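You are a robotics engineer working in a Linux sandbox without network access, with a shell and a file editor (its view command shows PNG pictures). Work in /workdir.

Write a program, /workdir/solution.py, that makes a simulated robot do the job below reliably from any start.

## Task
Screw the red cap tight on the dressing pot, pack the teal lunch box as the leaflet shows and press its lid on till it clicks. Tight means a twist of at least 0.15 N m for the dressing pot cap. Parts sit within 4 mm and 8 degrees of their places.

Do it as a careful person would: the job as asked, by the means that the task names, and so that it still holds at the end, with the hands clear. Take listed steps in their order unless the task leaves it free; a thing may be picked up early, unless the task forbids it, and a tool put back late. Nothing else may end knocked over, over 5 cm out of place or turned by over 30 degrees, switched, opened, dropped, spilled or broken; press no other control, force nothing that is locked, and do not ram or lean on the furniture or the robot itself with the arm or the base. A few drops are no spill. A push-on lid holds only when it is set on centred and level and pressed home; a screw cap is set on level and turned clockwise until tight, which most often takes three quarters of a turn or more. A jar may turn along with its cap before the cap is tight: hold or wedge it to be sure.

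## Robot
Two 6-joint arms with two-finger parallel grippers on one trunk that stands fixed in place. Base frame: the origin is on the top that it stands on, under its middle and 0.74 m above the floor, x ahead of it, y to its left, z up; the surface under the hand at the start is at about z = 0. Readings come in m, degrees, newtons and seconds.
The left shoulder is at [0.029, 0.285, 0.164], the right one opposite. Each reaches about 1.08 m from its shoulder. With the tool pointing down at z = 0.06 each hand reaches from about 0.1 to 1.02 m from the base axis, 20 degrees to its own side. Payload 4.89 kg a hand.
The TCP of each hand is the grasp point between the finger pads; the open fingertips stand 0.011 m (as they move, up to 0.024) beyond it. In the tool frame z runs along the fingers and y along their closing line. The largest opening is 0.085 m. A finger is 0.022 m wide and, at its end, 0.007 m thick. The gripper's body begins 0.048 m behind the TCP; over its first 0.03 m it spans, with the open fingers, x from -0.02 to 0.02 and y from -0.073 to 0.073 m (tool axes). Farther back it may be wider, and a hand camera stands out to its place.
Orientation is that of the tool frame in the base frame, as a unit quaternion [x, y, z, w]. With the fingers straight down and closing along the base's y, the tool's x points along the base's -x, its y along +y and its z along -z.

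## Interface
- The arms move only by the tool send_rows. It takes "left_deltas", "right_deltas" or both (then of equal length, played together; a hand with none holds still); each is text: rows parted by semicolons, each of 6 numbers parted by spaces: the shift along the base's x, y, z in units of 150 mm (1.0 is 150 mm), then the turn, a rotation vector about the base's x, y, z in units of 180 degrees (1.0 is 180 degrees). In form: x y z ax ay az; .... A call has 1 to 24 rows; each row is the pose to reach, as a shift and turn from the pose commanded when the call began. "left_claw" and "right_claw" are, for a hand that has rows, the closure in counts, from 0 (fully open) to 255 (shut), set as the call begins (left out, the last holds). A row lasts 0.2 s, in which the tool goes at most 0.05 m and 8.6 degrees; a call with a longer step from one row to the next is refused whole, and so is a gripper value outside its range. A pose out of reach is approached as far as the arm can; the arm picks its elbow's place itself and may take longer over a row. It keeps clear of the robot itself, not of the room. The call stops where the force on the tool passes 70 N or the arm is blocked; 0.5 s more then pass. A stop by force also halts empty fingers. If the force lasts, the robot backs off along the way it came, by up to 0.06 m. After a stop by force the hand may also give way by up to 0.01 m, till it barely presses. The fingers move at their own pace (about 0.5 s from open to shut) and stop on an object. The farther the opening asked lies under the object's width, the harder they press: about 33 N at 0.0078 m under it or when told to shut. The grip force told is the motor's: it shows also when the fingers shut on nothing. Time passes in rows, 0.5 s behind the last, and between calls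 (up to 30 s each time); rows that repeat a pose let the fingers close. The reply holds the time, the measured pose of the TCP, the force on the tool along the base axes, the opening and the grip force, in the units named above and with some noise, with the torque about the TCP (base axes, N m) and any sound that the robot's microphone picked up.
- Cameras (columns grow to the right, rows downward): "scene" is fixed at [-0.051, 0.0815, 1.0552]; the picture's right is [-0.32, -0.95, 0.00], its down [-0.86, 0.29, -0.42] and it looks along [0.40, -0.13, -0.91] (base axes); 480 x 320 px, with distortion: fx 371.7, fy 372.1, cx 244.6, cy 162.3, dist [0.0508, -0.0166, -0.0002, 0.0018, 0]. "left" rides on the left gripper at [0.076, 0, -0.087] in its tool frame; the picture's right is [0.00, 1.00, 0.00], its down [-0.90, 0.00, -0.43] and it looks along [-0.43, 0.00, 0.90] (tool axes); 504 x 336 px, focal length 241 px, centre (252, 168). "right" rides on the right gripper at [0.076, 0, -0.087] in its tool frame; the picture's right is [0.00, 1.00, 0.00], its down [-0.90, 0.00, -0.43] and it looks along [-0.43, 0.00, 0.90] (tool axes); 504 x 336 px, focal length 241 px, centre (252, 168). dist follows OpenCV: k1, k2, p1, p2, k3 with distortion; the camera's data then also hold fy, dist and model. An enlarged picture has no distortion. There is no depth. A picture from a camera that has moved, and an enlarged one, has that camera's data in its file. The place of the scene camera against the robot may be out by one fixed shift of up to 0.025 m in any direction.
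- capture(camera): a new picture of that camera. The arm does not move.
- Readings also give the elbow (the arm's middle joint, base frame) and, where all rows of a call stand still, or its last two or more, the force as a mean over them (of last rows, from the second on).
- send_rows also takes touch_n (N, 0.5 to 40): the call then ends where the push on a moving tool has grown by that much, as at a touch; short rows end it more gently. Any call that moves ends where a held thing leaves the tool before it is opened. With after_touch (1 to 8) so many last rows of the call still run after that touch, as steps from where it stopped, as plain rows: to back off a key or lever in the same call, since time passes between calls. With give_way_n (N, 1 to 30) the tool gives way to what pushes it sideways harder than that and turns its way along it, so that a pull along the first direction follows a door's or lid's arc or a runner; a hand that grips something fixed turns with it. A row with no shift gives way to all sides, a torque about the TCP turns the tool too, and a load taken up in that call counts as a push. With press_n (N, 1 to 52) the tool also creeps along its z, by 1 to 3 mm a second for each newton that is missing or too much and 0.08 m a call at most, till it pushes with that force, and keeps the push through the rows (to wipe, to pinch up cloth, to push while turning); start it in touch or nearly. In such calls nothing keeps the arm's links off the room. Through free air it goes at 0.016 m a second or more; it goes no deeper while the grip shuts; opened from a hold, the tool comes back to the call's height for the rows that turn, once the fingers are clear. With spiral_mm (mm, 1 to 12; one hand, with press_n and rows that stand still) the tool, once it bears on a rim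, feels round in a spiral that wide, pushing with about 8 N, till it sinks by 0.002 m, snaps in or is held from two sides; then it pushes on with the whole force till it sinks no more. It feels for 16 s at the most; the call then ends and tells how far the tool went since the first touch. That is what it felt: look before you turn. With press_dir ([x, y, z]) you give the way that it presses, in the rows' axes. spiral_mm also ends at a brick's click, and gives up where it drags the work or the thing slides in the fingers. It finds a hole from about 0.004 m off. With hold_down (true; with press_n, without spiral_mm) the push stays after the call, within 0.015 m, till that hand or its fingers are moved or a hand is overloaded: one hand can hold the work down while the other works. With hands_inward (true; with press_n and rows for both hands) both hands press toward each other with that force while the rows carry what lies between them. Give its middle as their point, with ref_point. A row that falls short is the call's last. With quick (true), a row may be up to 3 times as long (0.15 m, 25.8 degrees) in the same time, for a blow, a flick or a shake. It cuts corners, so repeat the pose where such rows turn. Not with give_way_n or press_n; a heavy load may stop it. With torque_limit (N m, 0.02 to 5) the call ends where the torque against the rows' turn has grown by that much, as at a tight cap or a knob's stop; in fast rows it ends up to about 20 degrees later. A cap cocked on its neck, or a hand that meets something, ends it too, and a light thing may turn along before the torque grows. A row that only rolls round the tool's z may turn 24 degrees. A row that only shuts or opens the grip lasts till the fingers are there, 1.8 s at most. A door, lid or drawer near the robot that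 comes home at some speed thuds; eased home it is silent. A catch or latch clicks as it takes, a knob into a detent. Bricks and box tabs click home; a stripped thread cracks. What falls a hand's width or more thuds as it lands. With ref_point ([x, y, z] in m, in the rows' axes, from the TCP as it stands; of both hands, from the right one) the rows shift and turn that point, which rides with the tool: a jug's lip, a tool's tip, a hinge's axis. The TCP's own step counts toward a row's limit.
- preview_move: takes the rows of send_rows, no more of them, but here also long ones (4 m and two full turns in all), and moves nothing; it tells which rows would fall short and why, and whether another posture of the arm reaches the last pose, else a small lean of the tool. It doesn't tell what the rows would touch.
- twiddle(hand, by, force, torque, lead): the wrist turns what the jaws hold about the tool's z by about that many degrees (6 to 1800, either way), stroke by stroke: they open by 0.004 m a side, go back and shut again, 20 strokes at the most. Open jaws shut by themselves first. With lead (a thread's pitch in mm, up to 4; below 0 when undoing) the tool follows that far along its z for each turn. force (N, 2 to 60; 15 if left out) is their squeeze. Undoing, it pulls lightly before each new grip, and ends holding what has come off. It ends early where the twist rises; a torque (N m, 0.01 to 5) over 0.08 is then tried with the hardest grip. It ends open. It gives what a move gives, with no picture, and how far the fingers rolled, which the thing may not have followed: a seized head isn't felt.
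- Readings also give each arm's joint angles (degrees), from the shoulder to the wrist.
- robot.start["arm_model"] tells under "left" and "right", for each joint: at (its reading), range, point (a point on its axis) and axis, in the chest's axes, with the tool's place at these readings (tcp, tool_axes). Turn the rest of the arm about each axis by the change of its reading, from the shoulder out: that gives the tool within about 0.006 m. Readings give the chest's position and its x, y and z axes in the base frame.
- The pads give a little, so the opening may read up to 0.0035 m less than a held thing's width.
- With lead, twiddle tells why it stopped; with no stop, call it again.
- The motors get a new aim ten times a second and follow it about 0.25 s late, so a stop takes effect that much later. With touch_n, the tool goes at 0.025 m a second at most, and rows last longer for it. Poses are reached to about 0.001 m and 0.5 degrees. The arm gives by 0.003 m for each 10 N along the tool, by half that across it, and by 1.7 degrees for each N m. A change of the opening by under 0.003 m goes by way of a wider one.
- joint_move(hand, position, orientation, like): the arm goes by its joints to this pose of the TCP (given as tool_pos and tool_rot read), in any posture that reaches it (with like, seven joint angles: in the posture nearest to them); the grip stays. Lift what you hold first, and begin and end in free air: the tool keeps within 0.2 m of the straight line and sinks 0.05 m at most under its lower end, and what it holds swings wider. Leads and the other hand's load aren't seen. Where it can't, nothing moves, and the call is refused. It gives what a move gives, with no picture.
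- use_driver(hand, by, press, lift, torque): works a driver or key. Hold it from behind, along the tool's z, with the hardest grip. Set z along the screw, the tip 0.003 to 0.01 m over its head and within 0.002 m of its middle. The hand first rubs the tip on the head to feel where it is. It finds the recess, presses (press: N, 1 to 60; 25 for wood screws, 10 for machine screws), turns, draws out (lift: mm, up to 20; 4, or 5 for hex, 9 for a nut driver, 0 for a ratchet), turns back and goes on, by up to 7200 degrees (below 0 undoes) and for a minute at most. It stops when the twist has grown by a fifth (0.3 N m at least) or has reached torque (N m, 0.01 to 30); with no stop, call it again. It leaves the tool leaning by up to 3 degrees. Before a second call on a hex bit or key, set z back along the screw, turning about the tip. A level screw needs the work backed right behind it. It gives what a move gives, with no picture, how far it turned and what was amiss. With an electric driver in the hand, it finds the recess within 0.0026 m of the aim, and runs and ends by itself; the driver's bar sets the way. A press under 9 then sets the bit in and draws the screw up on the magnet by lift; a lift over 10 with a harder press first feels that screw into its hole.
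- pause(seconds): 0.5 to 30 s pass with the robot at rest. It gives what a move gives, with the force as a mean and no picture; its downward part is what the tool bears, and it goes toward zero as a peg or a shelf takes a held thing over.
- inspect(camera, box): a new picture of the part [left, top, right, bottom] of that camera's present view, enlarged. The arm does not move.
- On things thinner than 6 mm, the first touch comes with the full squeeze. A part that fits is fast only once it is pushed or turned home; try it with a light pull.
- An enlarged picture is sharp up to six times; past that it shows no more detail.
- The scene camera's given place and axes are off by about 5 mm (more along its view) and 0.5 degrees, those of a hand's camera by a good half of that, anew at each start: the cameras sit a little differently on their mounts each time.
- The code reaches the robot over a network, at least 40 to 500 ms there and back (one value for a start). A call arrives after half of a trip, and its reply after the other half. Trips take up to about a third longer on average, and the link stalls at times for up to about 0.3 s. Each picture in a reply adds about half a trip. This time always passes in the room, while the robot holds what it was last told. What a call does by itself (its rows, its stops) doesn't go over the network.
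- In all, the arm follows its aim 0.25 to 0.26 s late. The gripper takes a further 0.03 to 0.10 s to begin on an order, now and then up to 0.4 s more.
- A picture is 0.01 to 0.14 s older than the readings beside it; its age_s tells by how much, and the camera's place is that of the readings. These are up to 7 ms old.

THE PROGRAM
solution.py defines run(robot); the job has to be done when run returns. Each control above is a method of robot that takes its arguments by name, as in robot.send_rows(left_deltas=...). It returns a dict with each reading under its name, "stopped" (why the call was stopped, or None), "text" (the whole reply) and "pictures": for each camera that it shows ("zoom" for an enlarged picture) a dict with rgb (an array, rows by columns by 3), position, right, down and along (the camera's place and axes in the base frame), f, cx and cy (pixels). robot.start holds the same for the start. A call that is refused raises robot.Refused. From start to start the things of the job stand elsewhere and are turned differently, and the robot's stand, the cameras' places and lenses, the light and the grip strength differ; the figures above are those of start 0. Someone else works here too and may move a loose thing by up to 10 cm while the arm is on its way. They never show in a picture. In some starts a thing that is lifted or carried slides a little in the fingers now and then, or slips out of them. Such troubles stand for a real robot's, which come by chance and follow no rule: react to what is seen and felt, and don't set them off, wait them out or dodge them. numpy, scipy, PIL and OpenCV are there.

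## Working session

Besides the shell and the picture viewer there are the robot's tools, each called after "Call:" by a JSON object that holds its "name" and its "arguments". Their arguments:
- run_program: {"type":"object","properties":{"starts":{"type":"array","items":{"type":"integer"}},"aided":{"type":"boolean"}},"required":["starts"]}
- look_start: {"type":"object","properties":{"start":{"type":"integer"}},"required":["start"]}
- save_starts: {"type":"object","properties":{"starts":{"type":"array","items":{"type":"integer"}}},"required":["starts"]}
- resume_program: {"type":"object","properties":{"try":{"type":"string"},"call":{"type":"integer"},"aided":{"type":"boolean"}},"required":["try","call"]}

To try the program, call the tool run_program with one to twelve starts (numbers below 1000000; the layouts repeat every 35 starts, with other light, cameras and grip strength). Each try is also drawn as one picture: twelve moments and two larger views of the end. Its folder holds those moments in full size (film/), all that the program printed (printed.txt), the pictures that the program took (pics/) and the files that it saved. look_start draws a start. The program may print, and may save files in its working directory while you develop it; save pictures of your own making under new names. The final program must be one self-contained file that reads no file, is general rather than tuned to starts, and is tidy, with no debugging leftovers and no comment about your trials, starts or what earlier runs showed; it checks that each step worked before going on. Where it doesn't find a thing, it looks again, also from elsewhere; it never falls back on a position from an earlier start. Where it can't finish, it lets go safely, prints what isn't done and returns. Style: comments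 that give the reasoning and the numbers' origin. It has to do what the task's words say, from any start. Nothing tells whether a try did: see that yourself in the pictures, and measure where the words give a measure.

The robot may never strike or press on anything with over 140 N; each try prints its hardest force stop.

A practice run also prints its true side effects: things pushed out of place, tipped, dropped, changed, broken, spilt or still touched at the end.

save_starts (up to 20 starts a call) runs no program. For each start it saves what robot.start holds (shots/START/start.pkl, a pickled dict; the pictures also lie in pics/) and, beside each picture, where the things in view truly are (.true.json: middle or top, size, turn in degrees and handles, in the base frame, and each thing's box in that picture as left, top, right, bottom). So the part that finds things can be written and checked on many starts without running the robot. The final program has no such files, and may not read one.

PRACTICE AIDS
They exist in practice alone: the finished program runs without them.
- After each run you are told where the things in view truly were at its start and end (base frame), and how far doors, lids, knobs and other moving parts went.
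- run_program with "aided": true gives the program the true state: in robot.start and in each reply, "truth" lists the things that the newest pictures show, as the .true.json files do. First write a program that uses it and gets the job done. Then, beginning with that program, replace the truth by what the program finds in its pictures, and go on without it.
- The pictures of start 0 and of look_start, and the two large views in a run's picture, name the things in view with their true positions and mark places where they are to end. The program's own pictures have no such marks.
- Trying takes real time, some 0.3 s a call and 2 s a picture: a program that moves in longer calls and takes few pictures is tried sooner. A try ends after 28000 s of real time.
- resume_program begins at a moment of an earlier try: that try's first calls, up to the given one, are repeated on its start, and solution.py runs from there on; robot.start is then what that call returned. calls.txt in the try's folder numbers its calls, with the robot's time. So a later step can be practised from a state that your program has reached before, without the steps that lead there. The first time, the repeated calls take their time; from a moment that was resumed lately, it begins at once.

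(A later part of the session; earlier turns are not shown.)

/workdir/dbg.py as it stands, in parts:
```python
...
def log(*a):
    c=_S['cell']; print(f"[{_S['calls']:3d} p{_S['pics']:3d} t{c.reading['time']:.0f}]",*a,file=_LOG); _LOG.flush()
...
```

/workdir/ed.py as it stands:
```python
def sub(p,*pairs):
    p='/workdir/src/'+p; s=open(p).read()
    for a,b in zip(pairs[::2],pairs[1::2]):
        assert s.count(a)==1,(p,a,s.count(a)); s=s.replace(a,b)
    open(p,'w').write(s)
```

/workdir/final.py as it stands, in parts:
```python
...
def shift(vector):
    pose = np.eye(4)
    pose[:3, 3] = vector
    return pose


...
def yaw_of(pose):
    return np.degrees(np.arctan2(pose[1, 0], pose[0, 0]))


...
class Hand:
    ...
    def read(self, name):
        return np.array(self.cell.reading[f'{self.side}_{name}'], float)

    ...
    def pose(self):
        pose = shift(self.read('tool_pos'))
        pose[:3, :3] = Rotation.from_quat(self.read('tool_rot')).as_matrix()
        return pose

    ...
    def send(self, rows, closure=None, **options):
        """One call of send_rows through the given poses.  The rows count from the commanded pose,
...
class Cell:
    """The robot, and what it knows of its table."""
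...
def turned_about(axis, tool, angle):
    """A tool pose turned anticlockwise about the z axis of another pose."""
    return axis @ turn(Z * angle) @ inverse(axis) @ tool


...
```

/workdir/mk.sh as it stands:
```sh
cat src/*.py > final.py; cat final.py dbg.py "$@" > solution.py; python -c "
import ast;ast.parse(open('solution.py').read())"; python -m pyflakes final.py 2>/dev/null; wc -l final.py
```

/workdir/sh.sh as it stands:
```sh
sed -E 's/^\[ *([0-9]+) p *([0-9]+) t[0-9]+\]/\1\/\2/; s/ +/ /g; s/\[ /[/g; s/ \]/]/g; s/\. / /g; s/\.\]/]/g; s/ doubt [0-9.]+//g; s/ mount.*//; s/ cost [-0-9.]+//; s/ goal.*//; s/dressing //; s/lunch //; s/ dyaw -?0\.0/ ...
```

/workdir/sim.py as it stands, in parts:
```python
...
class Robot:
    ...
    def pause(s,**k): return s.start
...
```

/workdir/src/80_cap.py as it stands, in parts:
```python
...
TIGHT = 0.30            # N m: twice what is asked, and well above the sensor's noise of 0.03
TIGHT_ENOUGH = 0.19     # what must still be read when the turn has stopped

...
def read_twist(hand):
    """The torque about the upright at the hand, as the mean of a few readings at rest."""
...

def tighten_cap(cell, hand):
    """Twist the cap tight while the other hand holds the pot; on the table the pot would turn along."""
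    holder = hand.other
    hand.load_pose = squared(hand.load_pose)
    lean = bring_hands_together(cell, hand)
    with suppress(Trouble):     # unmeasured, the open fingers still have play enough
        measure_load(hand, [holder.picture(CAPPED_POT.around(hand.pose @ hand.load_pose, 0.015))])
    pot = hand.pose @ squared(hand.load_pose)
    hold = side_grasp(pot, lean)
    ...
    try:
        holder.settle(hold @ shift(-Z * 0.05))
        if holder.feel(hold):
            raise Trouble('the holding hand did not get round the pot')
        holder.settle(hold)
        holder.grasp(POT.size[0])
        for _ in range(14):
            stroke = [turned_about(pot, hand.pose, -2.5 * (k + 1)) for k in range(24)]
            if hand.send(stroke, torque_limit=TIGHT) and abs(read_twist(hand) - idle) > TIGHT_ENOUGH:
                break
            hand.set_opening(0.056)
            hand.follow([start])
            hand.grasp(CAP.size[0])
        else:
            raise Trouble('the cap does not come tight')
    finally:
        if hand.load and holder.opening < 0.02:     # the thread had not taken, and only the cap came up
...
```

Call:
{"name": "run_program", "arguments": {"starts": [15,16,18,19,20,21,22,10,0], "aided": true}}

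```text
start 15: the program ran to its end; ended at 752 s after 472 calls; force stops 0; side effects: none; picture: runs/028_start15/film.png
truly, at the start (base frame, m): teal lunch box middle [0.208, -0.101, 0.033], turned -3.0 degrees; ice brick middle [0.22, 0.241, 0.015], turned 26.0 degrees; salad tub middle [0.496, 0.209, 0.027], turned -120.0 degrees; chickpea tub middle [0.409, -0.09, 0.028], turned -105.0 degrees; dressing pot middle [0.334, -0.221, 0.032], turned 13.0 degrees; lunch fork middle [0.332, 0.15, 0.02], turned -90.0 degrees; dressing pot cap middle [0.143, -0.224, 0.007], turned 134.0 degrees; lunch box lid middle [0.407, -0.469, 0.026], turned 76.0 degrees; lunch box leaflet middle [0.606, -0.1, 0.133], turned -90.0 degrees; white lunch box board middle [0.356, 0.15, 0.008], turned -90.0 degrees; grey lunch box board middle [0.359, -0.361, 0.004], turned -89.0 degrees
truly, at the end (base frame, m): teal lunch box middle [0.209, -0.102, 0.033], turned -2.0 degrees; salad tub middle [0.178, -0.115, 0.04], turned -3.0 degrees; chickpea tub middle [0.276, -0.144, 0.032], turned -2.0 degrees; dressing pot middle [0.277, -0.093, 0.032], turned 146.0 degrees; lunch fork middle [0.211, -0.05, 0.05], turned -2.0 degrees; dressing pot cap middle [0.277, -0.093, 0.058], turned 134.0 degrees; lunch box lid middle [0.209, -0.102, 0.074], turned -2.0 degrees; white lunch box board middle [0.356, 0.15, 0.008], turned -90.0 degrees; grey lunch box board middle [0.359, -0.361, 0.004], turned -89.0 degrees; lunch box leaflet middle [0.606, -0.1, 0.133], turned -90.0 degrees
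The lunch box is packed and shut.
real 1275 cpu 73 calls 472 pics 123

start 16: the program ran to its end; ended at 760 s after 451 calls; force stops 0; side effects: none; picture: runs/028_start16/film.png
truly, at the start (base frame, m): teal lunch box middle [0.373, -0.055, 0.033], turned -109.0 degrees; ice brick middle [0.177, 0.103, 0.013], turned -125.0 degrees; salad tub middle [0.446, 0.305, 0.027], turned 94.0 degrees; chickpea tub middle [0.147, -0.081, 0.028], turned -18.0 degrees; dressing pot middle [0.235, -0.36, 0.036], turned -32.0 degrees; lunch fork middle [0.292, 0.239, 0.02], turned -80.0 degrees; dressing pot cap middle [0.406, -0.488, 0.007], turned 83.0 degrees; lunch box lid middle [0.396, -0.315, 0.026], turned -90.0 degrees; lunch box leaflet middle [0.61, -0.053, 0.133], turned -92.0 degrees; grey lunch box board middle [0.356, -0.315, 0.004], turned -90.0 degrees
truly, at the end (base frame, m): teal lunch box middle [0.373, -0.054, 0.033], turned -109.0 degrees; salad tub middle [0.368, -0.019, 0.04], turned -109.0 degrees; chickpea tub middle [0.314, -0.104, 0.032], turned 71.0 degrees; dressing pot middle [0.363, -0.121, 0.032], turned 92.0 degrees; lunch fork middle [0.422, -0.07, 0.05], turned -108.0 degrees; dressing pot cap middle [0.363, -0.121, 0.058], turned -16.0 degrees; lunch box lid middle [0.373, -0.054, 0.074], turned -108.0 degrees; lunch box leaflet middle [0.61, -0.053, 0.133], turned -92.0 degrees; grey lunch box board middle [0.356, -0.315, 0.004], turned -90.0 degrees; white lunch box board middle [0.316, 0.243, 0.008], turned -80.0 degrees
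The lunch box is packed and shut.
real 1254 cpu 79 calls 451 pics 117

start 18: the program ran to its end; ended at 727 s after 466 calls; force stops 0; side effects: none; picture: runs/028_start18/film.png
truly, at the start (base frame, m): teal lunch box middle [0.219, 0.091, 0.033], turned 162.0 degrees; ice brick middle [0.227, 0.431, 0.016], turned -116.0 degrees; salad tub middle [0.415, 0.417, 0.028], turned 173.0 degrees; dressing pot middle [0.129, -0.257, 0.028], turned -64.0 degrees; lunch fork middle [0.311, 0.359, 0.02], turned -98.0 degrees; dressing pot cap middle [0.412, -0.049, 0.015], turned 1.0 degrees; lunch box lid middle [0.382, -0.207, 0.026], turned 84.0 degrees; lunch box leaflet middle [0.621, 0.154, 0.133], turned -89.0 degrees; grey lunch box board middle [0.353, -0.164, 0.004], turned -87.0 degrees; white lunch box board middle [0.335, 0.356, 0.008], turned -98.0 degrees
truly, at the end (base frame, m): teal lunch box middle [0.221, 0.09, 0.033], turned 162.0 degrees; salad tub middle [0.255, 0.093, 0.04], turned -18.0 degrees; chickpea tub middle [0.171, 0.148, 0.032], turned -18.0 degrees; dressing pot middle [0.154, 0.099, 0.032], turned 6.0 degrees; lunch fork middle [0.205, 0.042, 0.05], turned 162.0 degrees; dressing pot cap middle [0.154, 0.099, 0.058], turned 18.0 degrees; lunch box lid middle [0.221, 0.09, 0.074], turned -18.0 degrees; grey lunch box board middle [0.353, -0.164, 0.004], turned -87.0 degrees; white lunch box board middle [0.335, 0.356, 0.008], turned -98.0 degrees; lunch box leaflet middle [0.621, 0.154, 0.133], turned -89.0 degrees
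Setback: the fork does not sit in its place.
The lunch box is packed and shut.
real 1212 cpu 78 calls 466 pics 125

start 19: the program ran to its end; ended at 703 s after 373 calls; force stops 0; side effects: none; picture: runs/028_start19/film.png
truly, at the start (base frame, m): teal lunch box middle [0.189, 0.056, 0.033], turned 23.0 degrees; ice brick middle [0.042, 0.234, 0.008], turned -157.0 degrees; salad tub middle [0.378, 0.391, 0.028], turned 1.0 degrees; chickpea tub middle [0.164, -0.195, 0.034], turned -167.0 degrees; dressing pot middle [0.096, -0.111, 0.028], turned -75.0 degrees; lunch fork middle [0.285, 0.297, 0.02], turned -89.0 degrees; dressing pot cap middle [0.022, -0.255, 0.007], turned 36.0 degrees; lunch box lid middle [0.298, -0.359, 0.025], turned 22.0 degrees; lunch box leaflet middle [0.556, 0.05, 0.133], turned -90.0 degrees; white lunch box board middle [0.309, 0.297, 0.008], turned -89.0 degrees; grey lunch box board middle [0.306, -0.215, 0.004], turned -90.0 degrees
truly, at the end (base frame, m): teal lunch box middle [0.189, 0.057, 0.033], turned 23.0 degrees; salad tub middle [0.164, 0.032, 0.04], turned 23.0 degrees; chickpea tub middle [0.267, 0.046, 0.032], turned -157.0 degrees; dressing pot middle [0.246, 0.094, 0.032], turned 168.0 degrees; lunch fork middle [0.169, 0.106, 0.05], turned 23.0 degrees; dressing pot cap middle [0.246, 0.094, 0.058], turned 147.0 degrees; lunch box lid middle [0.189, 0.057, 0.074], turned -157.0 degrees; white lunch box board middle [0.309, 0.297, 0.008], turned -89.0 degrees; grey lunch box board middle [0.306, -0.215, 0.004], turned -90.0 degrees; lunch box leaflet middle [0.556, 0.05, 0.133], turned -90.0 degrees
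Setback: the box is not where it was.
The lunch box is packed and shut.
real 1140 cpu 76 calls 373 pics 121

start 20: the program ran to its end; ended at 817 s after 491 calls; force stops 0; side effects: none; picture: runs/028_start20/film.png
truly, at the start (base frame, m): teal lunch box middle [0.25, -0.032, 0.033], turned 87.0 degrees; ice brick middle [0.226, 0.177, 0.016], turned 43.0 degrees; salad tub middle [0.455, 0.349, 0.028], turned -173.0 degrees; chickpea tub middle [0.396, 0.031, 0.028], turned -164.0 degrees; dressing pot middle [0.442, -0.065, 0.028], turned -114.0 degrees; lunch fork middle [0.329, 0.248, 0.02], turned -86.0 degrees; dressing pot cap middle [0.228, -0.389, 0.015], turned -146.0 degrees; lunch box lid middle [0.394, -0.298, 0.026], turned -86.0 degrees; lunch box leaflet middle [0.606, 0.0, 0.133], turned -90.0 degrees; grey lunch box board middle [0.354, -0.301, 0.004], turned -86.0 degrees; white lunch box board middle [0.352, 0.25, 0.008], turned -86.0 degrees
truly, at the end (base frame, m): teal lunch box middle [0.252, -0.032, 0.033], turned 87.0 degrees; salad tub middle [0.264, -0.065, 0.04], turned 87.0 degrees; chickpea tub middle [0.295, 0.031, 0.032], turned -93.0 degrees; dressing pot middle [0.244, 0.034, 0.032], turned 26.0 degrees; lunch fork middle [0.2, -0.03, 0.05], turned 87.0 degrees; dressing pot cap middle [0.244, 0.034, 0.058], turned 45.0 degrees; lunch box lid middle [0.252, -0.032, 0.074], turned -93.0 degrees; grey lunch box board middle [0.354, -0.301, 0.004], turned -86.0 degrees; lunch box leaflet middle [0.606, 0.0, 0.133], turned -90.0 degrees; white lunch box board middle [0.353, 0.25, 0.008], turned -86.0 degrees
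Setback: the cap does not lie in the fingers as it should.
Setback: the cap slipped out of the fingers.
Setback: the ice brick slipped out of the fingers.
Setback: the salad tub slipped out of the fingers.
Setback: the lid slipped out of the fingers.
The lunch box is packed and shut.
real 1339 cpu 95 calls 491 pics 155

start 21: the program ran to its end; ended at 714 s after 467 calls; force stops 1, the hardest at 70 N; side effects: none; picture: runs/028_start21/film.png
truly, at the start (base frame, m): teal lunch box middle [0.377, -0.106, 0.033], turned -171.0 degrees; ice brick middle [0.223, 0.102, 0.016], turned -77.0 degrees; salad tub middle [0.417, 0.112, 0.028], turned -99.0 degrees; chickpea tub middle [0.263, -0.249, 0.036], turned 22.0 degrees; lunch fork middle [0.324, 0.128, 0.02], turned -99.0 degrees; dressing pot cap middle [0.197, -0.092, 0.007], turned -179.0 degrees; lunch box lid middle [0.389, -0.433, 0.026], turned 98.0 degrees; grey lunch box board middle [0.356, -0.365, 0.004], turned -90.0 degrees; lunch box leaflet middle [0.606, -0.1, 0.133], turned -90.0 degrees; white lunch box board middle [0.348, 0.124, 0.008], turned -99.0 degrees
truly, at the end (base frame, m): teal lunch box middle [0.379, -0.105, 0.033], turned -170.0 degrees; salad tub middle [0.409, -0.086, 0.04], turned 10.0 degrees; chickpea tub middle [0.306, -0.076, 0.032], turned -170.0 degrees; dressing pot middle [0.315, -0.127, 0.032], turned 0.0 degrees; lunch fork middle [0.389, -0.156, 0.05], turned -171.0 degrees; dressing pot cap middle [0.315, -0.127, 0.058], turned -122.0 degrees; lunch box lid middle [0.379, -0.105, 0.074], turned -171.0 degrees; white lunch box board middle [0.348, 0.124, 0.008], turned -99.0 degrees; lunch box leaflet middle [0.606, -0.1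, 0.133], turned -90.0 degrees; grey lunch box board middle [0.356, -0.365, 0.004], turned -90.0 degrees
Setback: the lid does not click.
The lunch box is packed and shut.
real 1259 cpu 87 calls 467 pics 140

start 22: the program ran to its end; ended at 652 s after 381 calls; force stops 0; side effects: none; picture: runs/028_start22/film.png
truly, at the start (base frame, m): teal lunch box middle [0.219, 0.016, 0.033], turned 81.0 degrees; ice brick middle [0.049, 0.168, 0.008], turned -92.0 degrees; salad tub middle [0.389, 0.057, 0.02], turned 14.0 degrees; chickpea tub middle [0.164, -0.181, 0.028], turned -21.0 degrees; dressing pot middle [0.228, -0.448, 0.028], turned -39.0 degrees; lunch fork middle [0.332, 0.25, 0.02], turned -90.0 degrees; lunch box lid middle [0.4, -0.341, 0.025], turned -174.0 degrees; lunch box leaflet middle [0.62, -0.004, 0.133], turned -91.0 degrees; grey lunch box board middle [0.356, -0.265, 0.004], turned -90.0 degrees; white lunch box board middle [0.356, 0.25, 0.008], turned -90.0 degrees
truly, at the end (base frame, m): teal lunch box middle [0.219, 0.017, 0.033], turned 82.0 degrees; salad tub middle [0.231, -0.015, 0.04], turned 82.0 degrees; chickpea tub middle [0.27, 0.078, 0.032], turned -98.0 degrees; dressing pot middle [0.218, 0.085, 0.032], turned -10.0 degrees; lunch fork middle [0.169, 0.025, 0.05], turned 83.0 degrees; dressing pot cap middle [0.218, 0.085, 0.058], turned -44.0 degrees; lunch box lid middle [0.219, 0.017, 0.074], turned 82.0 degrees; grey lunch box board middle [0.356, -0.265, 0.004], turned -90.0 degrees; lunch box leaflet middle [0.62, -0.004, 0.133], turned -91.0 degrees; white lunch box board middle [0.356, 0.25, 0.008], turned -90.0 degrees
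Setback: the fingers shut to 0 mm instead of 55 mm.
The lunch box is packed and shut.
real 1089 cpu 70 calls 381 pics 122

start 10: the program ran to its end; ended at 1810 s after 1300 calls; force stops 0; side effects: none; picture: runs/028_start10/film.png
truly, at the start (base frame, m): teal lunch box middle [0.37, 0.07, 0.033], turned -13.0 degrees; ice brick middle [0.161, 0.244, 0.013], turned 41.0 degrees; salad tub middle [0.42, 0.365, 0.028], turned 94.0 degrees; chickpea tub middle [0.138, 0.095, 0.028], turned 124.0 degrees; lunch fork middle [0.306, 0.299, 0.02], turned -100.0 degrees; dressing pot cap middle [0.225, -0.35, 0.007], turned 61.0 degrees; lunch box lid middle [0.371, -0.206, 0.026], turned 176.0 degrees; lunch box leaflet middle [0.609, 0.046, 0.133], turned -89.0 degrees; white lunch box board middle [0.329, 0.295, 0.008], turned -100.0 degrees; grey lunch box board middle [0.356, -0.165, 0.004], turned -90.0 degrees
truly, at the end (base frame, m): teal lunch box middle [0.37, 0.071, 0.033], turned -12.0 degrees; salad tub middle [0.336, 0.064, 0.04], turned 168.0 degrees; chickpea tub middle [0.427, 0.016, 0.032], turned 168.0 degrees; dressing pot middle [0.438, 0.067, 0.032], turned 170.0 degrees; lunch fork middle [0.381, 0.12, 0.05], turned -13.0 degrees; dressing pot cap middle [0.438, 0.067, 0.058], turned -176.0 degrees; lunch box lid middle [0.37, 0.071, 0.074], turned -12.0 degrees; grey lunch box board middle [0.356, -0.165, 0.004], turned -90.0 degrees; lunch box leaflet middle [0.609, 0.046, 0.133], turned -89.0 degrees; white lunch box board middle [0.329, 0.295, 0.008], turned -100.0 degrees
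Setback: the cap does not come tight.
Setback: the cap does not come tight.
Setback: the cap does not come tight.
Setback: the cap does not come tight.
Setback: the cap does not come tight.
Setback: the cap does not come tight.
Setback: the ice brick does not sit in its place.
The lunch box is packed and shut.
real 3256 cpu 171 calls 1300 pics 173

start 0: the program ran to its end; ended at 1003 s after 522 calls; force stops 0; side effects: none; picture: runs/028_start0/film.png
truly, at the start (base frame, m): teal lunch box middle [0.278, 0.027, 0.033], turned -94.0 degrees; ice brick middle [0.169, 0.275, 0.015], turned 69.0 degrees; salad tub middle [0.454, 0.272, 0.026], turned 2.0 degrees; chickpea tub middle [0.218, -0.131, 0.034], turned 109.0 degrees; dressing pot middle [0.128, -0.235, 0.021], turned -86.0 degrees; lunch fork middle [0.282, 0.25, 0.02], turned -90.0 degrees; lunch box lid middle [0.371, -0.367, 0.024], turned 177.0 degrees; lunch box leaflet middle [0.559, -0.015, 0.133], turned -93.0 degrees; white lunch box board middle [0.306, 0.25, 0.008], turned -90.0 degrees; grey lunch box board middle [0.306, -0.265, 0.004], turned -90.0 degrees
truly, at the end (base frame, m): teal lunch box middle [0.281, 0.027, 0.033], turned -94.0 degrees; salad tub middle [0.269, 0.06, 0.04], turned -94.0 degrees; chickpea tub middle [0.236, -0.038, 0.032], turned -93.0 degrees; dressing pot middle [0.288, -0.041, 0.032], turned -26.0 degrees; lunch fork middle [0.333, 0.024, 0.05], turned -94.0 degrees; dressing pot cap middle [0.288, -0.041, 0.058], turned -156.0 degrees; lunch box lid middle [0.281, 0.027, 0.074], turned -94.0 degrees; lunch box leaflet middle [0.559, -0.015, 0.133], turned -93.0 degrees; white lunch box board middle [0.306, 0.25, 0.008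], turned -90.0 degrees; grey lunch box board middle [0.306, -0.265, 0.004], turned -90.0 degrees
Setback: the salad tub does not go into its cell.
Setback: the lid has clicked, but is not seen to sit square on the box.
Setback: the lid has clicked, but is not seen to sit square on the box.
The lunch box is packed and shut.
real 1679 cpu 112 calls 522 pics 147
```

```bash
cd /workdir; cat v/sim3.txt | cut -c1-300; cat runs/028_start10/log.txt | sh sh.sh 200 | sed -n 10,56p
```

```text
1100 ok 561s cpu 56 ['9x reloc dressing pot', '1x !the dressing pot does not come to lie as it is needed. @cap_pot>screw_cap_on>arrange', '1x reloc cap']
1122 FAIL 331s cpu 528 ['8x reloc fork', '8x !the fork cannot be moved to where it is needed. @pack>put_in>fetch_for_box>fetch>arrange>plan_move>plan_move', '1x Not done: pack the fork, check the packing, press the lid on.']
79/46 ex cap at [225 -350 7] err [0.2 -0.2 -0] tilt 0.0/0 sh [1 1]
85/50 ex pot at [129 -254 28] err [0.7 -0.5 0] tilt 0.0/0 sh [0.93 0.82]
85/50 find_strokes {'left': (0, 160)}
85/50 pick cap left lean 0 open 0.068 tool yaw -154
91/51 feel False off [-0.2 -0.2 0.6] [-0.3 -0.1 0.3] last fit cap at [225 -350 7] err [-0.2 -0.1 -0] tilt 0.0/0 sh [0.98]
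93/51 pick grip 0.044 43.1
96/52 in hand cap at [128 -253 113] err [0.4 0.8 0.1] tilt 1.5/0 moved [0.1 0.3 -0.5] [-0.1 -1.2 0] sh [0.91] [87]
99/53 feel True off [-0.2 0.3 13] [-0.1 0.1 0.1]
100/53 l {'press_n': 12} [128 -253.4 75.4] j6 -87.0 F [-2.6, 0.9, 10.4] T [0.11, 0.09, 0.07] 0.044 []
105/53 l {'press_n': 12} [128.6 -253.1 72.6] j6 -87.1 F [0.5, -1.8, 10.5] T [-0.04, 0.05, 0.03] 0.0441 []
110/53 l {'press_n': 12} [129.7 -254 70.3] j6 -87.0 F [-0.9, 0.3, 12.0] T [0.01, 0.04, 0.0] 0.0441 []
115/53 l {'press_n': 12} [129 -253.5 72.3] j6 12.6 F [-1.3, 0.9, 13.0] T [0.08, 0.08, 0.08] 0.0442 []
125/53 bring_hands_together [0.338 -0.158 0.262] yaw 100 lean 90
127/55 in hand capped pot at [339 -158 220] err [0.6 -0.5 -0.3] tilt 1.0/0 moved [-1 0.3 -0.3] [-0.1 -0.7 -0] sh [0.94] [98 114]
131/55 read_twist 0.0
136/55 feel False off [0.2 -0.9 -0.4] [0.1 -0.2 -0.3]
142/55 l {'torque_limit': 0.3} [338.5 -157.4 260.8] j6 -22.9 F [1.2, -0.5, -0.3] T [0.01, 0.0, -0.03] 0.0436 row 12 (left hand): the torque grew by the amount asked; the commanded pose is []
145/55 read_twist -0.06
149/55 l {'torque_limit': 0.3} [338.7 -157.2 261.1] j6 -0.3 F [0.2, 0.4, 0.7] T [0.01, -0.03, -0.09] 0.044 row 3 (left hand): the torque grew by the amount asked; the commanded pose is
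152/55 read_twist -0.08
156/55 l {'torque_limit': 0.3} [338.2 -157.7 261.3] j6 1.5 F [-0.6, 0.0, 0.4] T [-0.02, -0.02, -0.06] 0.0446 row 2 (left hand): the torque grew by the amount asked; the commanded pose is
159/55 read_twist -0.07
163/55 l {'torque_limit': 0.3} [338.6 -157.4 261.5] j6 1.0 F [0.0, 0.3, -0.1] T [-0.01, 0.02, 0.02] 0.0446 row 2 (left hand): the torque grew by the amount asked; the commanded pose is
166/55 read_twist -0.02
170/55 l {'torque_limit': 0.3} [338.4 -157.5 261.4] j6 1.7 F [0.8, 1.1, -0.1] T [-0.04, -0.03, 0.0] 0.0444 row 2 (left hand): the torque grew by the amount asked; the commanded pose is
173/55 read_twist -0.01
177/55 l {'torque_limit': 0.3} [338.9 -157.3 261.7] j6 1.1 F [-0.6, 0.1, 0.4] T [0.03, 0.01, -0.01] 0.0442 row 2 (left hand): the torque grew by the amount asked; the commanded pose is
180/55 read_twist -0.03
184/55 l {'torque_limit': 0.3} [338.1 -157.1 261.1] j6 1.7 F [1.5, 0.1, 0.6] T [-0.02, 0.01, 0.0] 0.0447 row 2 (left hand): the torque grew by the amount asked; the commanded pose is
187/55 read_twist -0.04
191/55 l {'torque_limit': 0.3} [338.6 -157.5 260.9] j6 1.4 F [-0.3, -0.1, -0.2] T [0.01, 0.01, -0.03] 0.0442 row 2 (left hand): the torque grew by the amount asked; the commanded pose is
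194/55 read_twist -0.07
198/55 l {'torque_limit': 0.3} [338.5 -157.4 260.8] j6 0.9 F [0.4, -0.7, -0.2] T [0.06, 0.03, -0.07] 0.0446 row 3 (left hand): the torque grew by the amount asked; the commanded pose is
201/55 read_twist -0.1
205/55 l {'torque_limit': 0.3} [338.7 -157.4 261] j6 1.0 F [-0.2, 0.1, -0.1] T [0.01, -0.02, 0.0] 0.0443 row 3 (left hand): the torque grew by the amount asked; the commanded pose is
208/55 read_twist -0.03
212/55 l {'torque_limit': 0.3} [338.8 -157.2 261.7] j6 1.1 F [0.1, 0.8, 0.4] T [-0.03, -0.05, 0.04] 0.0439 row 2 (left hand): the torque grew by the amount asked; the commanded pose is
215/55 read_twist 0.0
219/55 l {'torque_limit': 0.3} [338.6 -157.5 260.9] j6 1.8 F [0.9, 0.5, 0.2] T [0.04, -0.01, 0.02] 0.0442 row 2 (left hand): the torque grew by the amount asked; the commanded pose is
222/55 read_twist 0.03
226/55 l {'torque_limit': 0.3} [338.7 -158.1 261.1] j6 1.1 F [0.7, 0.3, -0.4] T [0.0, -0.02, 0.01] 0.0437 row 2 (left hand): the torque grew by the amount asked; the commanded pose is
229/55 read_twist 0.02
233/55 l {'torque_limit': 0.3} [338.4 -157 261.2] j6 1.1 F [-0.5, -0.2, -0.1] T [0.04, 0.0, 0.08] 0.044 row 2 (left hand): the torque grew by the amount asked; the commanded pose is
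236/55 read_twist 0.03
241/55 ! the cap does not come tight.
241/55 set_aside capped pot
242/56 in hand capped pot at [339 -158 216] err [0.3 -0.8 0.1] tilt 1.0/1 moved [-0 0.5 3.4] [-0.5 -0.1 -0] sh [0.8] [100]
```

```bash
cd /workdir; grep -E "torque_limit|read_twist|PRINT|together" runs/028_start10/log.txt | sh sh.sh 120 | sed -E 's/\{.torque_limit.: 0.3\} \[[^]]*\]//; s/ row/ r/; s/\(.*//' | awk '/together/{n++} n==2||n==7' | head -24; echo; for r in 028_start{15,16,18,19,20,21,22,0} 025_start{6,7,8,11,12,17}; do echo $r $(grep -E "torque_limit|read_twist" runs/$r/log.txt | sed -E 's/.*read_twist /tw/; s/.*j6 ([-0-9.]+) F.*T \[[^,]*,[^,]*, ([^]]*)\] ([0-9.]+) (row [0-9]+)?.*/j\1,T\2,\4/' | tr '\n' ' ') grip $(grep "pick grip" runs/$r/log.txt | head -1 | awk '{print $NF}'); done; sed -n 140,146p runs/028_start10/calls.txt | cut -c1-300
```

```text
273/61 bring_hands_together [0.458 0.243 0.263] yaw -120 lean 90
279/63 read_twist 0.0
285/63 r  j6 -40.3 F [-0.1, 0.4, 0.2] T [-0.01, 0.04, -0.02] 0.0436 r 2 
288/63 read_twist -0.11
292/63 r  j6 -39.0 F [-1.1, 0.0, 0.6] T [-0.01, -0.02, -0.13] 0.0441 r 3 
295/63 read_twist -0.15
299/63 r  j6 -39.2 F [-0.1, 0.8, -0.3] T [0.06, 0.05, -0.08] 0.0437 r 3 
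302/63 read_twist -0.17
306/63 r  j6 -38.8 F [-0.6, -0.6, -0.3] T [0.01, 0.01, -0.04] 0.0433 r 3 
309/63 read_twist -0.08
313/63 r  j6 -40.0 F [-0.3, 0.6, -0.2] T [0.02, 0.01, -0.12] 0.044 r 2 
316/63 read_twist -0.13
320/63 r  j6 -40.2 F [-0.1, -0.3, -0.9] T [0.01, 0.01, -0.08] 0.0442 r 3 
323/63 read_twist -0.09
327/63 r  j6 -37.5 F [-4.6, -2.4, 2.7] T [-0.01, -0.45, 0.03] 0.0439 r 4 
330/63 read_twist -0.11
334/63 r  j6 -38.7 F [0.4, 0.6, 0.7] T [0.0, 0.0, -0.08] 0.044 r 3 
337/63 read_twist -0.08
341/63 r  j6 -40.2 F [0.0, 0.1, -0.5] T [-0.03, 0.01, -0.08] 0.0439 r 2 
344/63 read_twist -0.1
348/63 r  j6 -39.4 F [1.4, 3.2, 0.0] T [-0.06, 0.27, -0.25] 0.0443 r 3 
351/63 read_twist 0.05
355/63 r  j6 -39.1 F [0.7, 0.5, -0.6] T [-0.01, 0.0, 0.04] 0.0438 r 3 
358/63 read_twist -0.0

028_start15 tw0.0 j-30.9,T-0.14,row 12 tw-0.16 j-55.3,T-0.06,row 2 tw-0.06 j-55.6,T-0.14,row 3 tw-0.09 j-54.8,T-0.07,row 3 tw-0.09 j-55.4,T-0.04,row 2 tw-0.05 j-54.2,T0.0,row 3 tw-0.03 j-55.4,T0.02,row 2 tw0.01 j-55.9,T0.05,row 2 tw0.02 j-55.2,T0.07,row 3 tw0.05 j-55.4,T0.23,row 2 tw0.33 grip 43.0
028_start16 tw0.0 j-37.4,T-0.14,row 12 tw-0.17 j-15.5,T-0.22,row 3 tw-0.07 j-14.2,T-0.03,row 3 tw-0.03 j-13.2,T-0.11,row 2 tw-0.18 j-13.5,T-0.11,row 3 tw-0.12 j-14.3,T-0.2,row 3 tw-0.21 grip 28.2
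028_start18 tw-0.01 j-20.9,T-0.08,row 12 tw-0.18 j1.3,T-0.13,row 3 tw-0.13 j0.9,T-0.17,row 3 tw-0.11 j1.3,T-0.15,row 3 tw-0.24 grip 33.0
028_start19 tw-0.0 j-0.3,T-0.18,row 12 tw-0.24 grip 20.7
028_start20 tw0.01 j-54.4,T-0.15,row 12 tw-0.16 j-75.8,T-0.04,row 3 tw-0.1 j-78.1,T-0.22,row 2 tw-0.21 grip 25.9
028_start21 tw0.01 j2.2,T-0.02,row 12 tw-0.02 j-19.8,T-0.14,row 3 tw-0.19 grip 34.6
028_start22 tw0.02 j-42.8,T-0.18,row 13 tw-0.27 grip 26.8
028_start0 tw0.01 j-31.4,T-0.02,row 11 tw-0.21 grip 33.0
025_start6 tw-0.01 j-24.3,T-0.1,row 12 tw-0.24 grip 33.8
025_start7 tw-0.0 j-28.1,T-0.18,row 12 tw-0.27 grip 20.4
025_start8 tw-0.01 j-27.0,T-0.14,row 12 tw-0.17 j-49.9,T-0.17,row 3 tw-0.21 grip 32.3
025_start11 tw0.01 j-26.0,T-0.17,row 12 tw-0.16 j-50.0,T-0.1,row 3 tw-0.12 j-48.7,T-0.2,row 3 tw-0.16 j-48.9,T-0.12,row 3 tw-0.18 grip 29.7
025_start12 tw-0.0 j0.8,T-0.17,row 11 tw-0.23 grip 21.9
025_start17 tw0.0 j-17.8,T-0.09,row 11 tw-0.21 grip 36.7
140 231.3 s send_rows
141 232.8 s send_rows
142 237.6 s send_rows
143 238.7 s pause
144 239.7 s pause
145 240.8 s pause
146 241.8 s send_rows
```

```bash
cd /workdir; grep -h -o "heard: [^']*" runs/028_start*/log.txt runs/025_start*/log.txt | sort | uniq -c; cat > e8.py <<'EOF'
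def _run(robot):
    c=Cell(robot); h=c.hands['left']; o=h.other
    def state(tag,pic=False):
        t=[];u=[]
        for _ in range(2):
            c.reading=robot.pause(seconds=0.5); t.append(h.read('wrist_torque')[2]); u.append(o.read('wrist_torque')[2])
        s=''
        if pic:
            r=robot.capture(camera=o.side); T={t['name']:t for t in r['truth']}; a,b=T.get('dressing pot cap'),T.get('dressing pot')
            s=f"cap {a['yaw']} pot {b['yaw']} rel {(a['yaw']-b['yaw'])%360:.1f} dz {a['centre'][2]-b['centre'][2]:.4f}"
            if tag=='start': log(a)
        log(tag,'yaw',round(yaw_of(h.pose),1),'T',t,u,'F',h.read('ft_force'),s)
    pot=shift(h.pose[:3,3])
    state('start',True)
    h.send([turned_about(pot,h.pose,-2.5*(k+1)) for k in range(7)]); state('17',True)
    for k in range(14):
        h.send([turned_about(pot,h.pose,-1)]); state('+',True)
        if abs(h.read('wrist_torque')[2])>0.42: break
    for k in range(12):
        h.send([turned_about(pot,h.pose,1)]); state('-',True)
    h.send([turned_about(pot,h.pose,15*k/3) for k in (1,2,3)]); state('back',True)
    h.send([turned_about(pot,h.pose,-2.5*(k+1)) for k in range(24)],torque_limit=0.3); log(c.reading['text'][-400:]); state('limit',True)
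    for k in range(6):
        h.send([turned_about(pot,h.pose,-1)]); state('+',True)
        if h.read('wrist_torque')[2]>0.42: break
EOF
sh mk.sh e8.py
```

```text
     15 heard: snap
      2 heard: thud
1998 final.py
```

Call:
{"name": "resume_program", "arguments": {"try": "028_start10", "call": 141, "aided": true}}

```text
start 10: the program ran to its end; ended at 326 s after 115 calls; force stops 0; side effects: lb pot is still touched; lb cap is still touched; picture: runs/029_start10/film.png
truly, at the start (base frame, m): teal lunch box middle [0.37, 0.07, 0.033], turned -13.0 degrees; ice brick middle [0.161, 0.244, 0.013], turned 41.0 degrees; salad tub middle [0.42, 0.365, 0.028], turned 94.0 degrees; chickpea tub middle [0.138, 0.095, 0.028], turned 124.0 degrees; lunch fork middle [0.306, 0.299, 0.02], turned -100.0 degrees; dressing pot cap middle [0.225, -0.35, 0.007], turned 61.0 degrees; lunch box lid middle [0.371, -0.206, 0.026], turned 176.0 degrees; lunch box leaflet middle [0.609, 0.046, 0.133], turned -89.0 degrees; white lunch box board middle [0.329, 0.295, 0.008], turned -100.0 degrees; grey lunch box board middle [0.356, -0.165, 0.004], turned -90.0 degrees
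truly, at the end (base frame, m): teal lunch box middle [0.37, 0.07, 0.033], turned -13.0 degrees; ice brick middle [0.161, 0.244, 0.013], turned 41.0 degrees; salad tub middle [0.42, 0.365, 0.028], turned 94.0 degrees; chickpea tub middle [0.138, 0.095, 0.028], turned 124.0 degrees; dressing pot middle [0.339, -0.159, 0.219], turned 27.0 degrees; lunch fork middle [0.306, 0.299, 0.02], turned -100.0 degrees; dressing pot cap middle [0.34, -0.159, 0.245], turned 40.0 degrees; lunch box lid middle [0.371, -0.206, 0.026], turned 176.0 degrees; grey lunch box board middle [0.356, -0.165, 0.004], turned -90.0 degrees; lunch box leaflet middle [0.609, 0.046, 0.133], turned -89.0 degrees
real 261 cpu 1 calls 115 pics 29
```

```bash
cd /workdir; cat runs/029*/log.txt | cut -c15-330
```

```text
] {'name': 'dressing pot cap', 'centre': [0.339, -0.159, 0.245], 'size': [0.044, 0.044, 0.014], 'yaw': 65.0, 'tilt': 1, 'foot_top_z': [0.238, 0.252]}
] start yaw 129.9 T [np.float64(0.0), np.float64(0.04)] [np.float64(0.0), np.float64(0.05)] F [ 0.5  0.4 -0.6] cap 65.0 pot 29.0 rel 36.0 dz 0.0260
] 17 yaw 113.1 T [np.float64(0.25), np.float64(0.25)] [np.float64(-0.25), np.float64(-0.26)] F [ 3.   0.1 -0.6] cap 48.0 pot 28.0 rel 20.0 dz 0.0260
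] + yaw 112.4 T [np.float64(0.25), np.float64(0.26)] [np.float64(-0.23), np.float64(-0.23)] F [ 0.9  0.9 -0.5] cap 47.0 pot 28.0 rel 19.0 dz 0.0260
] + yaw 111.3 T [np.float64(0.31), np.float64(0.28)] [np.float64(-0.24), np.float64(-0.25)] F [ 2.3 -0.1 -0.3] cap 46.0 pot 28.0 rel 18.0 dz 0.0260
] + yaw 110.1 T [np.float64(0.28), np.float64(0.21)] [np.float64(-0.26), np.float64(-0.2)] F [ 2.  -0.6  0.5] cap 45.0 pot 28.0 rel 17.0 dz 0.0260
] + yaw 109.5 T [np.float64(0.28), np.float64(0.28)] [np.float64(-0.25), np.float64(-0.23)] F [2.3 0.2 0.4] cap 44.0 pot 28.0 rel 16.0 dz 0.0260
] + yaw 108.0 T [np.float64(0.29), np.float64(0.1)] [np.float64(-0.25), np.float64(-0.04)] F [ 4.1 -0.2 -1. ] cap 43.0 pot 29.0 rel 14.0 dz 0.0260
] + yaw 107.0 T [np.float64(0.23), np.float64(0.16)] [np.float64(-0.18), np.float64(-0.09)] F [ 4.1 -0.8 -1.9] cap 42.0 pot 29.0 rel 13.0 dz 0.0260
] + yaw 106.0 T [np.float64(0.31), np.float64(0.09)] [np.float64(-0.24), np.float64(-0.01)] F [ 2.6 -0.1 -1.9] cap 41.0 pot 29.0 rel 12.0 dz 0.0260
] + yaw 105.5 T [np.float64(0.29), np.float64(0.27)] [np.float64(-0.22), np.float64(-0.21)] F [ 4.3 -0.6 -2.9] cap 41.0 pot 28.0 rel 13.0 dz 0.0260
] + yaw 104.7 T [np.float64(0.4), np.float64(0.31)] [np.float64(-0.4), np.float64(-0.29)] F [4.1 2.3 0.8] cap 41.0 pot 28.0 rel 13.0 dz 0.0260
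] + yaw 104.0 T [np.float64(0.61), np.float64(0.58)] [np.float64(-0.53), np.float64(-0.52)] F [ 3.4  1.7 -0.9] cap 40.0 pot 28.0 rel 12.0 dz 0.0260
] - yaw 104.3 T [np.float64(0.19), np.float64(0.48)] [np.float64(-0.12), np.float64(-0.43)] F [ 4.4 -2.4 -3.9] cap 41.0 pot 28.0 rel 13.0 dz 0.0260
] - yaw 104.7 T [np.float64(0.02), np.float64(0.0)] [np.float64(0.03), np.float64(0.01)] F [ 2.8  0.  -1.3] cap 41.0 pot 29.0 rel 12.0 dz 0.0260
] - yaw 105.3 T [np.float64(-0.24), np.float64(-0.27)] [np.float64(0.18), np.float64(0.36)] F [ 3.9  1.4 -0.7] cap 42.0 pot 29.0 rel 13.0 dz 0.0260
] - yaw 106.3 T [np.float64(-0.26), np.float64(-0.25)] [np.float64(0.3), np.float64(0.3)] F [ 2.7  1.7 -2. ] cap 43.0 pot 29.0 rel 14.0 dz 0.0260
] - yaw 107.7 T [np.float64(-0.07), np.float64(0.04)] [np.float64(0.11), np.float64(0.01)] F [ 4.5 -1.8 -3.8] cap 44.0 pot 29.0 rel 15.0 dz 0.0260
] - yaw 108.5 T [np.float64(-0.21), np.float64(-0.15)] [np.float64(0.25), np.float64(0.13)] F [ 2.   1.2 -1.3] cap 45.0 pot 29.0 rel 16.0 dz 0.0260
] - yaw 109.0 T [np.float64(-0.24), np.float64(-0.22)] [np.float64(0.29), np.float64(0.24)] F [ 3.1  0.7 -0.9] cap 46.0 pot 29.0 rel 17.0 dz 0.0260
] - yaw 110.7 T [np.float64(-0.21), np.float64(-0.07)] [np.float64(0.33), np.float64(0.08)] F [ 1.8 -0.2  0. ] cap 47.0 pot 29.0 rel 18.0 dz 0.0260
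] - yaw 111.3 T [np.float64(-0.13), np.float64(-0.17)] [np.float64(0.22), np.float64(0.22)] F [ 3.3  1.  -0.5] cap 48.0 pot 29.0 rel 19.0 dz 0.0260
] - yaw 112.6 T [np.float64(-0.27), np.float64(-0.01)] [np.float64(0.35), np.float64(0.04)] F [ 5.1 -1.6 -2.4] cap 49.0 pot 29.0 rel 20.0 dz 0.0260
] - yaw 113.4 T [np.float64(-0.17), np.float64(-0.2)] [np.float64(0.18), np.float64(0.15)] F [ 1.9  1.2 -1.7] cap 50.0 pot 29.0 rel 21.0 dz 0.0260
] - yaw 114.7 T [np.float64(-0.1), np.float64(-0.11)] [np.float64(0.15), np.float64(0.1)] F [ 4.   0.4 -0.9] cap 51.0 pot 29.0 rel 22.0 dz 0.0260
] back yaw 129.6 T [np.float64(-0.1), np.float64(-0.11)] [np.float64(0.12), np.float64(0.08)] F [4.1 0.6 0.1] cap 66.0 pot 29.0 rel 37.0 dz 0.0260
]      l {'torque_limit': 0.3} [ 339.  -156.7  260.2] j6 -24.4 F [0.7, 0.7, -0.1] T [0.05, 0.0, -0.06] 0.0436 row 12 (left hand): the torque grew by the amount asked; the commanded pose is  []
] t_grip_force: 43.0
gles: [-22.5, 1.5, 0.0, 133.4, 46.6, 32.1, 1.8]
0.0734, -0.4183, 0.5881]
low a turn about the tool's z of: [150.0, -200.0]
: [0.0002, -0.0001, 0.1642]
1.0, 0.0, 0.0], [0.0, 1.0, 0.0], [0.0, 0.0, 1.0]]
 12 (left hand): the torque grew by the amount asked; the commanded pose is now the measured one
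] limit yaw 103.8 T [np.float64(-0.06), np.float64(-0.04)] [np.float64(0.06), np.float64(0.08)] F [-0.1 -0.2 -1. ] cap 41.0 pot 28.0 rel 13.0 dz 0.0260
] + yaw 103.1 T [np.float64(0.25), np.float64(0.35)] [np.float64(-0.24), np.float64(-0.35)] F [-0.5 -1.7 -0.9] cap 40.0 pot 28.0 rel 12.0 dz 0.0260
] + yaw 102.1 T [np.float64(0.29), np.float64(0.3)] [np.float64(-0.33), np.float64(-0.36)] F [-0.3 -0.3  0.2] cap 40.0 pot 27.0 rel 13.0 dz 0.0260
] + yaw 101.2 T [np.float64(0.74), np.float64(0.68)] [np.float64(-0.64), np.float64(-0.68)] F [ 2.2 -1.9 -2.3] cap 40.0 pot 27.0 rel 13.0 dz 0.0260
```

```bash
cd /workdir; python - <<'EOF'
from ed import sub
sub('80_cap.py','''def tighten_cap(cell, hand):''','''def holds_twist(hand, pot, idle):
    """Whether the cap stands a steady twist.  A stop leaves the arm slack, so it is wound up again
    in steps; against a tight cap each of them adds 0.1 to 0.3 N m."""
    for _ in range(5):
        hand.send([turned_about(pot, hand.pose, -0.8)])
        if read_twist(hand) - idle > TIGHT_ENOUGH:
            return True
    return False


def tighten_cap(cell, hand):''',
"and abs(read_twist(hand) - idle) > TIGHT_ENOUGH:","and holds_twist(hand, pot, idle):",
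"TIGHT_ENOUGH = 0.19     # what must still be read when the turn has stopped","TIGHT_ENOUGH = 0.2      # what must be read at rest")
EOF
cat runs/028_start21/log.txt | sh sh.sh 230 | awk '/pick lid/{f=1} f' | head -50
```

```text
379/119 pick lid right lean 0 open 0.040 tool yaw -82
387/120 feel False off [1 -1 0.5] [0.2 0 0.1] last fit lid at [389 -433 26] err [0.1 -0.4 -0] tilt 0.0/0 dyaw -0.3 sh [0.74]
389/120 pick grip 0.0159 35.0
392/121 in hand lid at [380 -104 106] err [-0.8 0.5 -0.4] tilt 0.5/0 dyaw 0.3 moved [-0 -0 0.9] [0.1 0.1 -0.2] sh [0.9] [91]
399/121 feel True off [0.4 1 19.2] [-0.1 0.1 0.3]
400/121 r {'press_n': 10, 'spiral_mm': 4} [378.9 -106 103.2] j6 -161.9 F [-1.1, 0.3, 1.4] T [0.02, -0.13, 0.0] 0.0159 row 4 (right hand): it sank and bears again, or is held from two sides; the com []
401/121 r {'press_n': 15} [379.2 -105.9 102.9] j6 -162.0 F [-1.8, -2.2, 12.9] T [-0.04, 0.07, 0.03] 0.0159 []
402/121 r {'press_n': 25} [379.4 -105.7 102.9] j6 -162.0 F [-1.7, -3.4, 24.9] T [-0.04, 0.19, 0.06] 0.0159 []
403/121 r {'press_n': 35} [379.8 -105.7 103] j6 -162.1 F [-3.8, -2.0, 33.9] T [-0.1, 0.22, 0.05] 0.0159 []
404/121 r {'press_n': 48} [379.6 -105.7 101.4] j6 -162.1 F [0.0, 0.4, 2.9] T [0.06, -0.23, 0.01] 0.0159 row 3 (right hand): the force on the tool passed its limit at 70 N (the reading []
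405/121 ! the lid does not click.
405/121 set_aside lid
407/122 in hand lid at [379 -105 112] err [-0.8 0.2 -0.3] tilt 2.7/3 moved [-0.3 -0 -1.7] [-0 -1.3 -0.1] sh [0.89] [97]
411/122 feel True off [0.1 -0 18.9] [0.2 0.3 -0.1]
411/122 release lid [77.2 475.5 -57.1]
419/126 ex lid at [380 -587 18] err [-0.1 0 -0] tilt 0.0/0 dyaw -0.3 sh [0.89 0.8]
425/130 ex box at [378 -106 33] err [0.5 0.2 -0] tilt 0.0/0 dyaw -179.7 sh [0.92 0.85]
429/132 look_into_box salad tub at [407 -88 41] err [0.5 -0 0.7] tilt 0.8/0 dyaw 0.2 sh [1 1] misfit [2 0.8] | capped pot at [314 -127 32] err [0 0.7 0.3] tilt 0.3/0 sh [0.85 0.76] n [40 42] misfit [1.1 0.3] | chickpea tub at [307
435/136 ex lid at [380 -588 18] err [-0.3 -0.7 -0] tilt 0.0/0 dyaw -0.1 sh [0.95 0.97]
435/136 pick lid right lean 0 open 0.024 tool yaw -0
444/137 feel False off [0.1 -0.4 0.6] [0.2 0.2 -0.1] last fit lid at [380 -588 18] err [-0.2 -0.6 -0] tilt 0.0/0 dyaw -0.2 sh [0.97]
446/137 pick grip 0.016 35.1
449/138 in hand lid at [378 -109 110] err [0.5 0.2 -0.5] tilt 0.2/0 dyaw -0.4 moved [-0.1 -0 0.5] [0.1 -0.1 0.1] sh [0.91] [93]
456/138 feel True off [-0 -0.1 18.2] [0.2 0.2 0.2]
457/138 r {'press_n': 10, 'spiral_mm': 4} [378.8 -104.9 99.3] j6 17.5 F [-1.2, -0.6, 6.5] T [0.22, 0.02, 0.03] 0.016 []
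458/138 r {'press_n': 15} [379.4 -105.1 99.1] j6 17.9 F [-2.8, -1.8, 14.4] T [-0.02, 0.14, 0.06] 0.016 []
459/138 r {'press_n': 25} [379.1 -105.3 98.2] j6 17.9 F [-6.3, -3.0, 24.9] T [-0.07, 0.14, 0.04] 0.016 ['heard: snap']
460/138 r {'press_n': 35} [379.3 -105.1 98.1] j6 18.0 F [-6.0, -6.4, 34.7] T [-0.1, 0.26, 0.0] 0.016 []
461/138 release lid [-0.8 -0.3 -0.5]
467/140 look_into_box lid at [379 -106 73] err [0.3 -0.5 -1.3] tilt 0.5/0 dyaw 0.6 sh [0.99 0.91] misfit [1.4 0.6]
467/140 PRINT The box is packed and shut.
```

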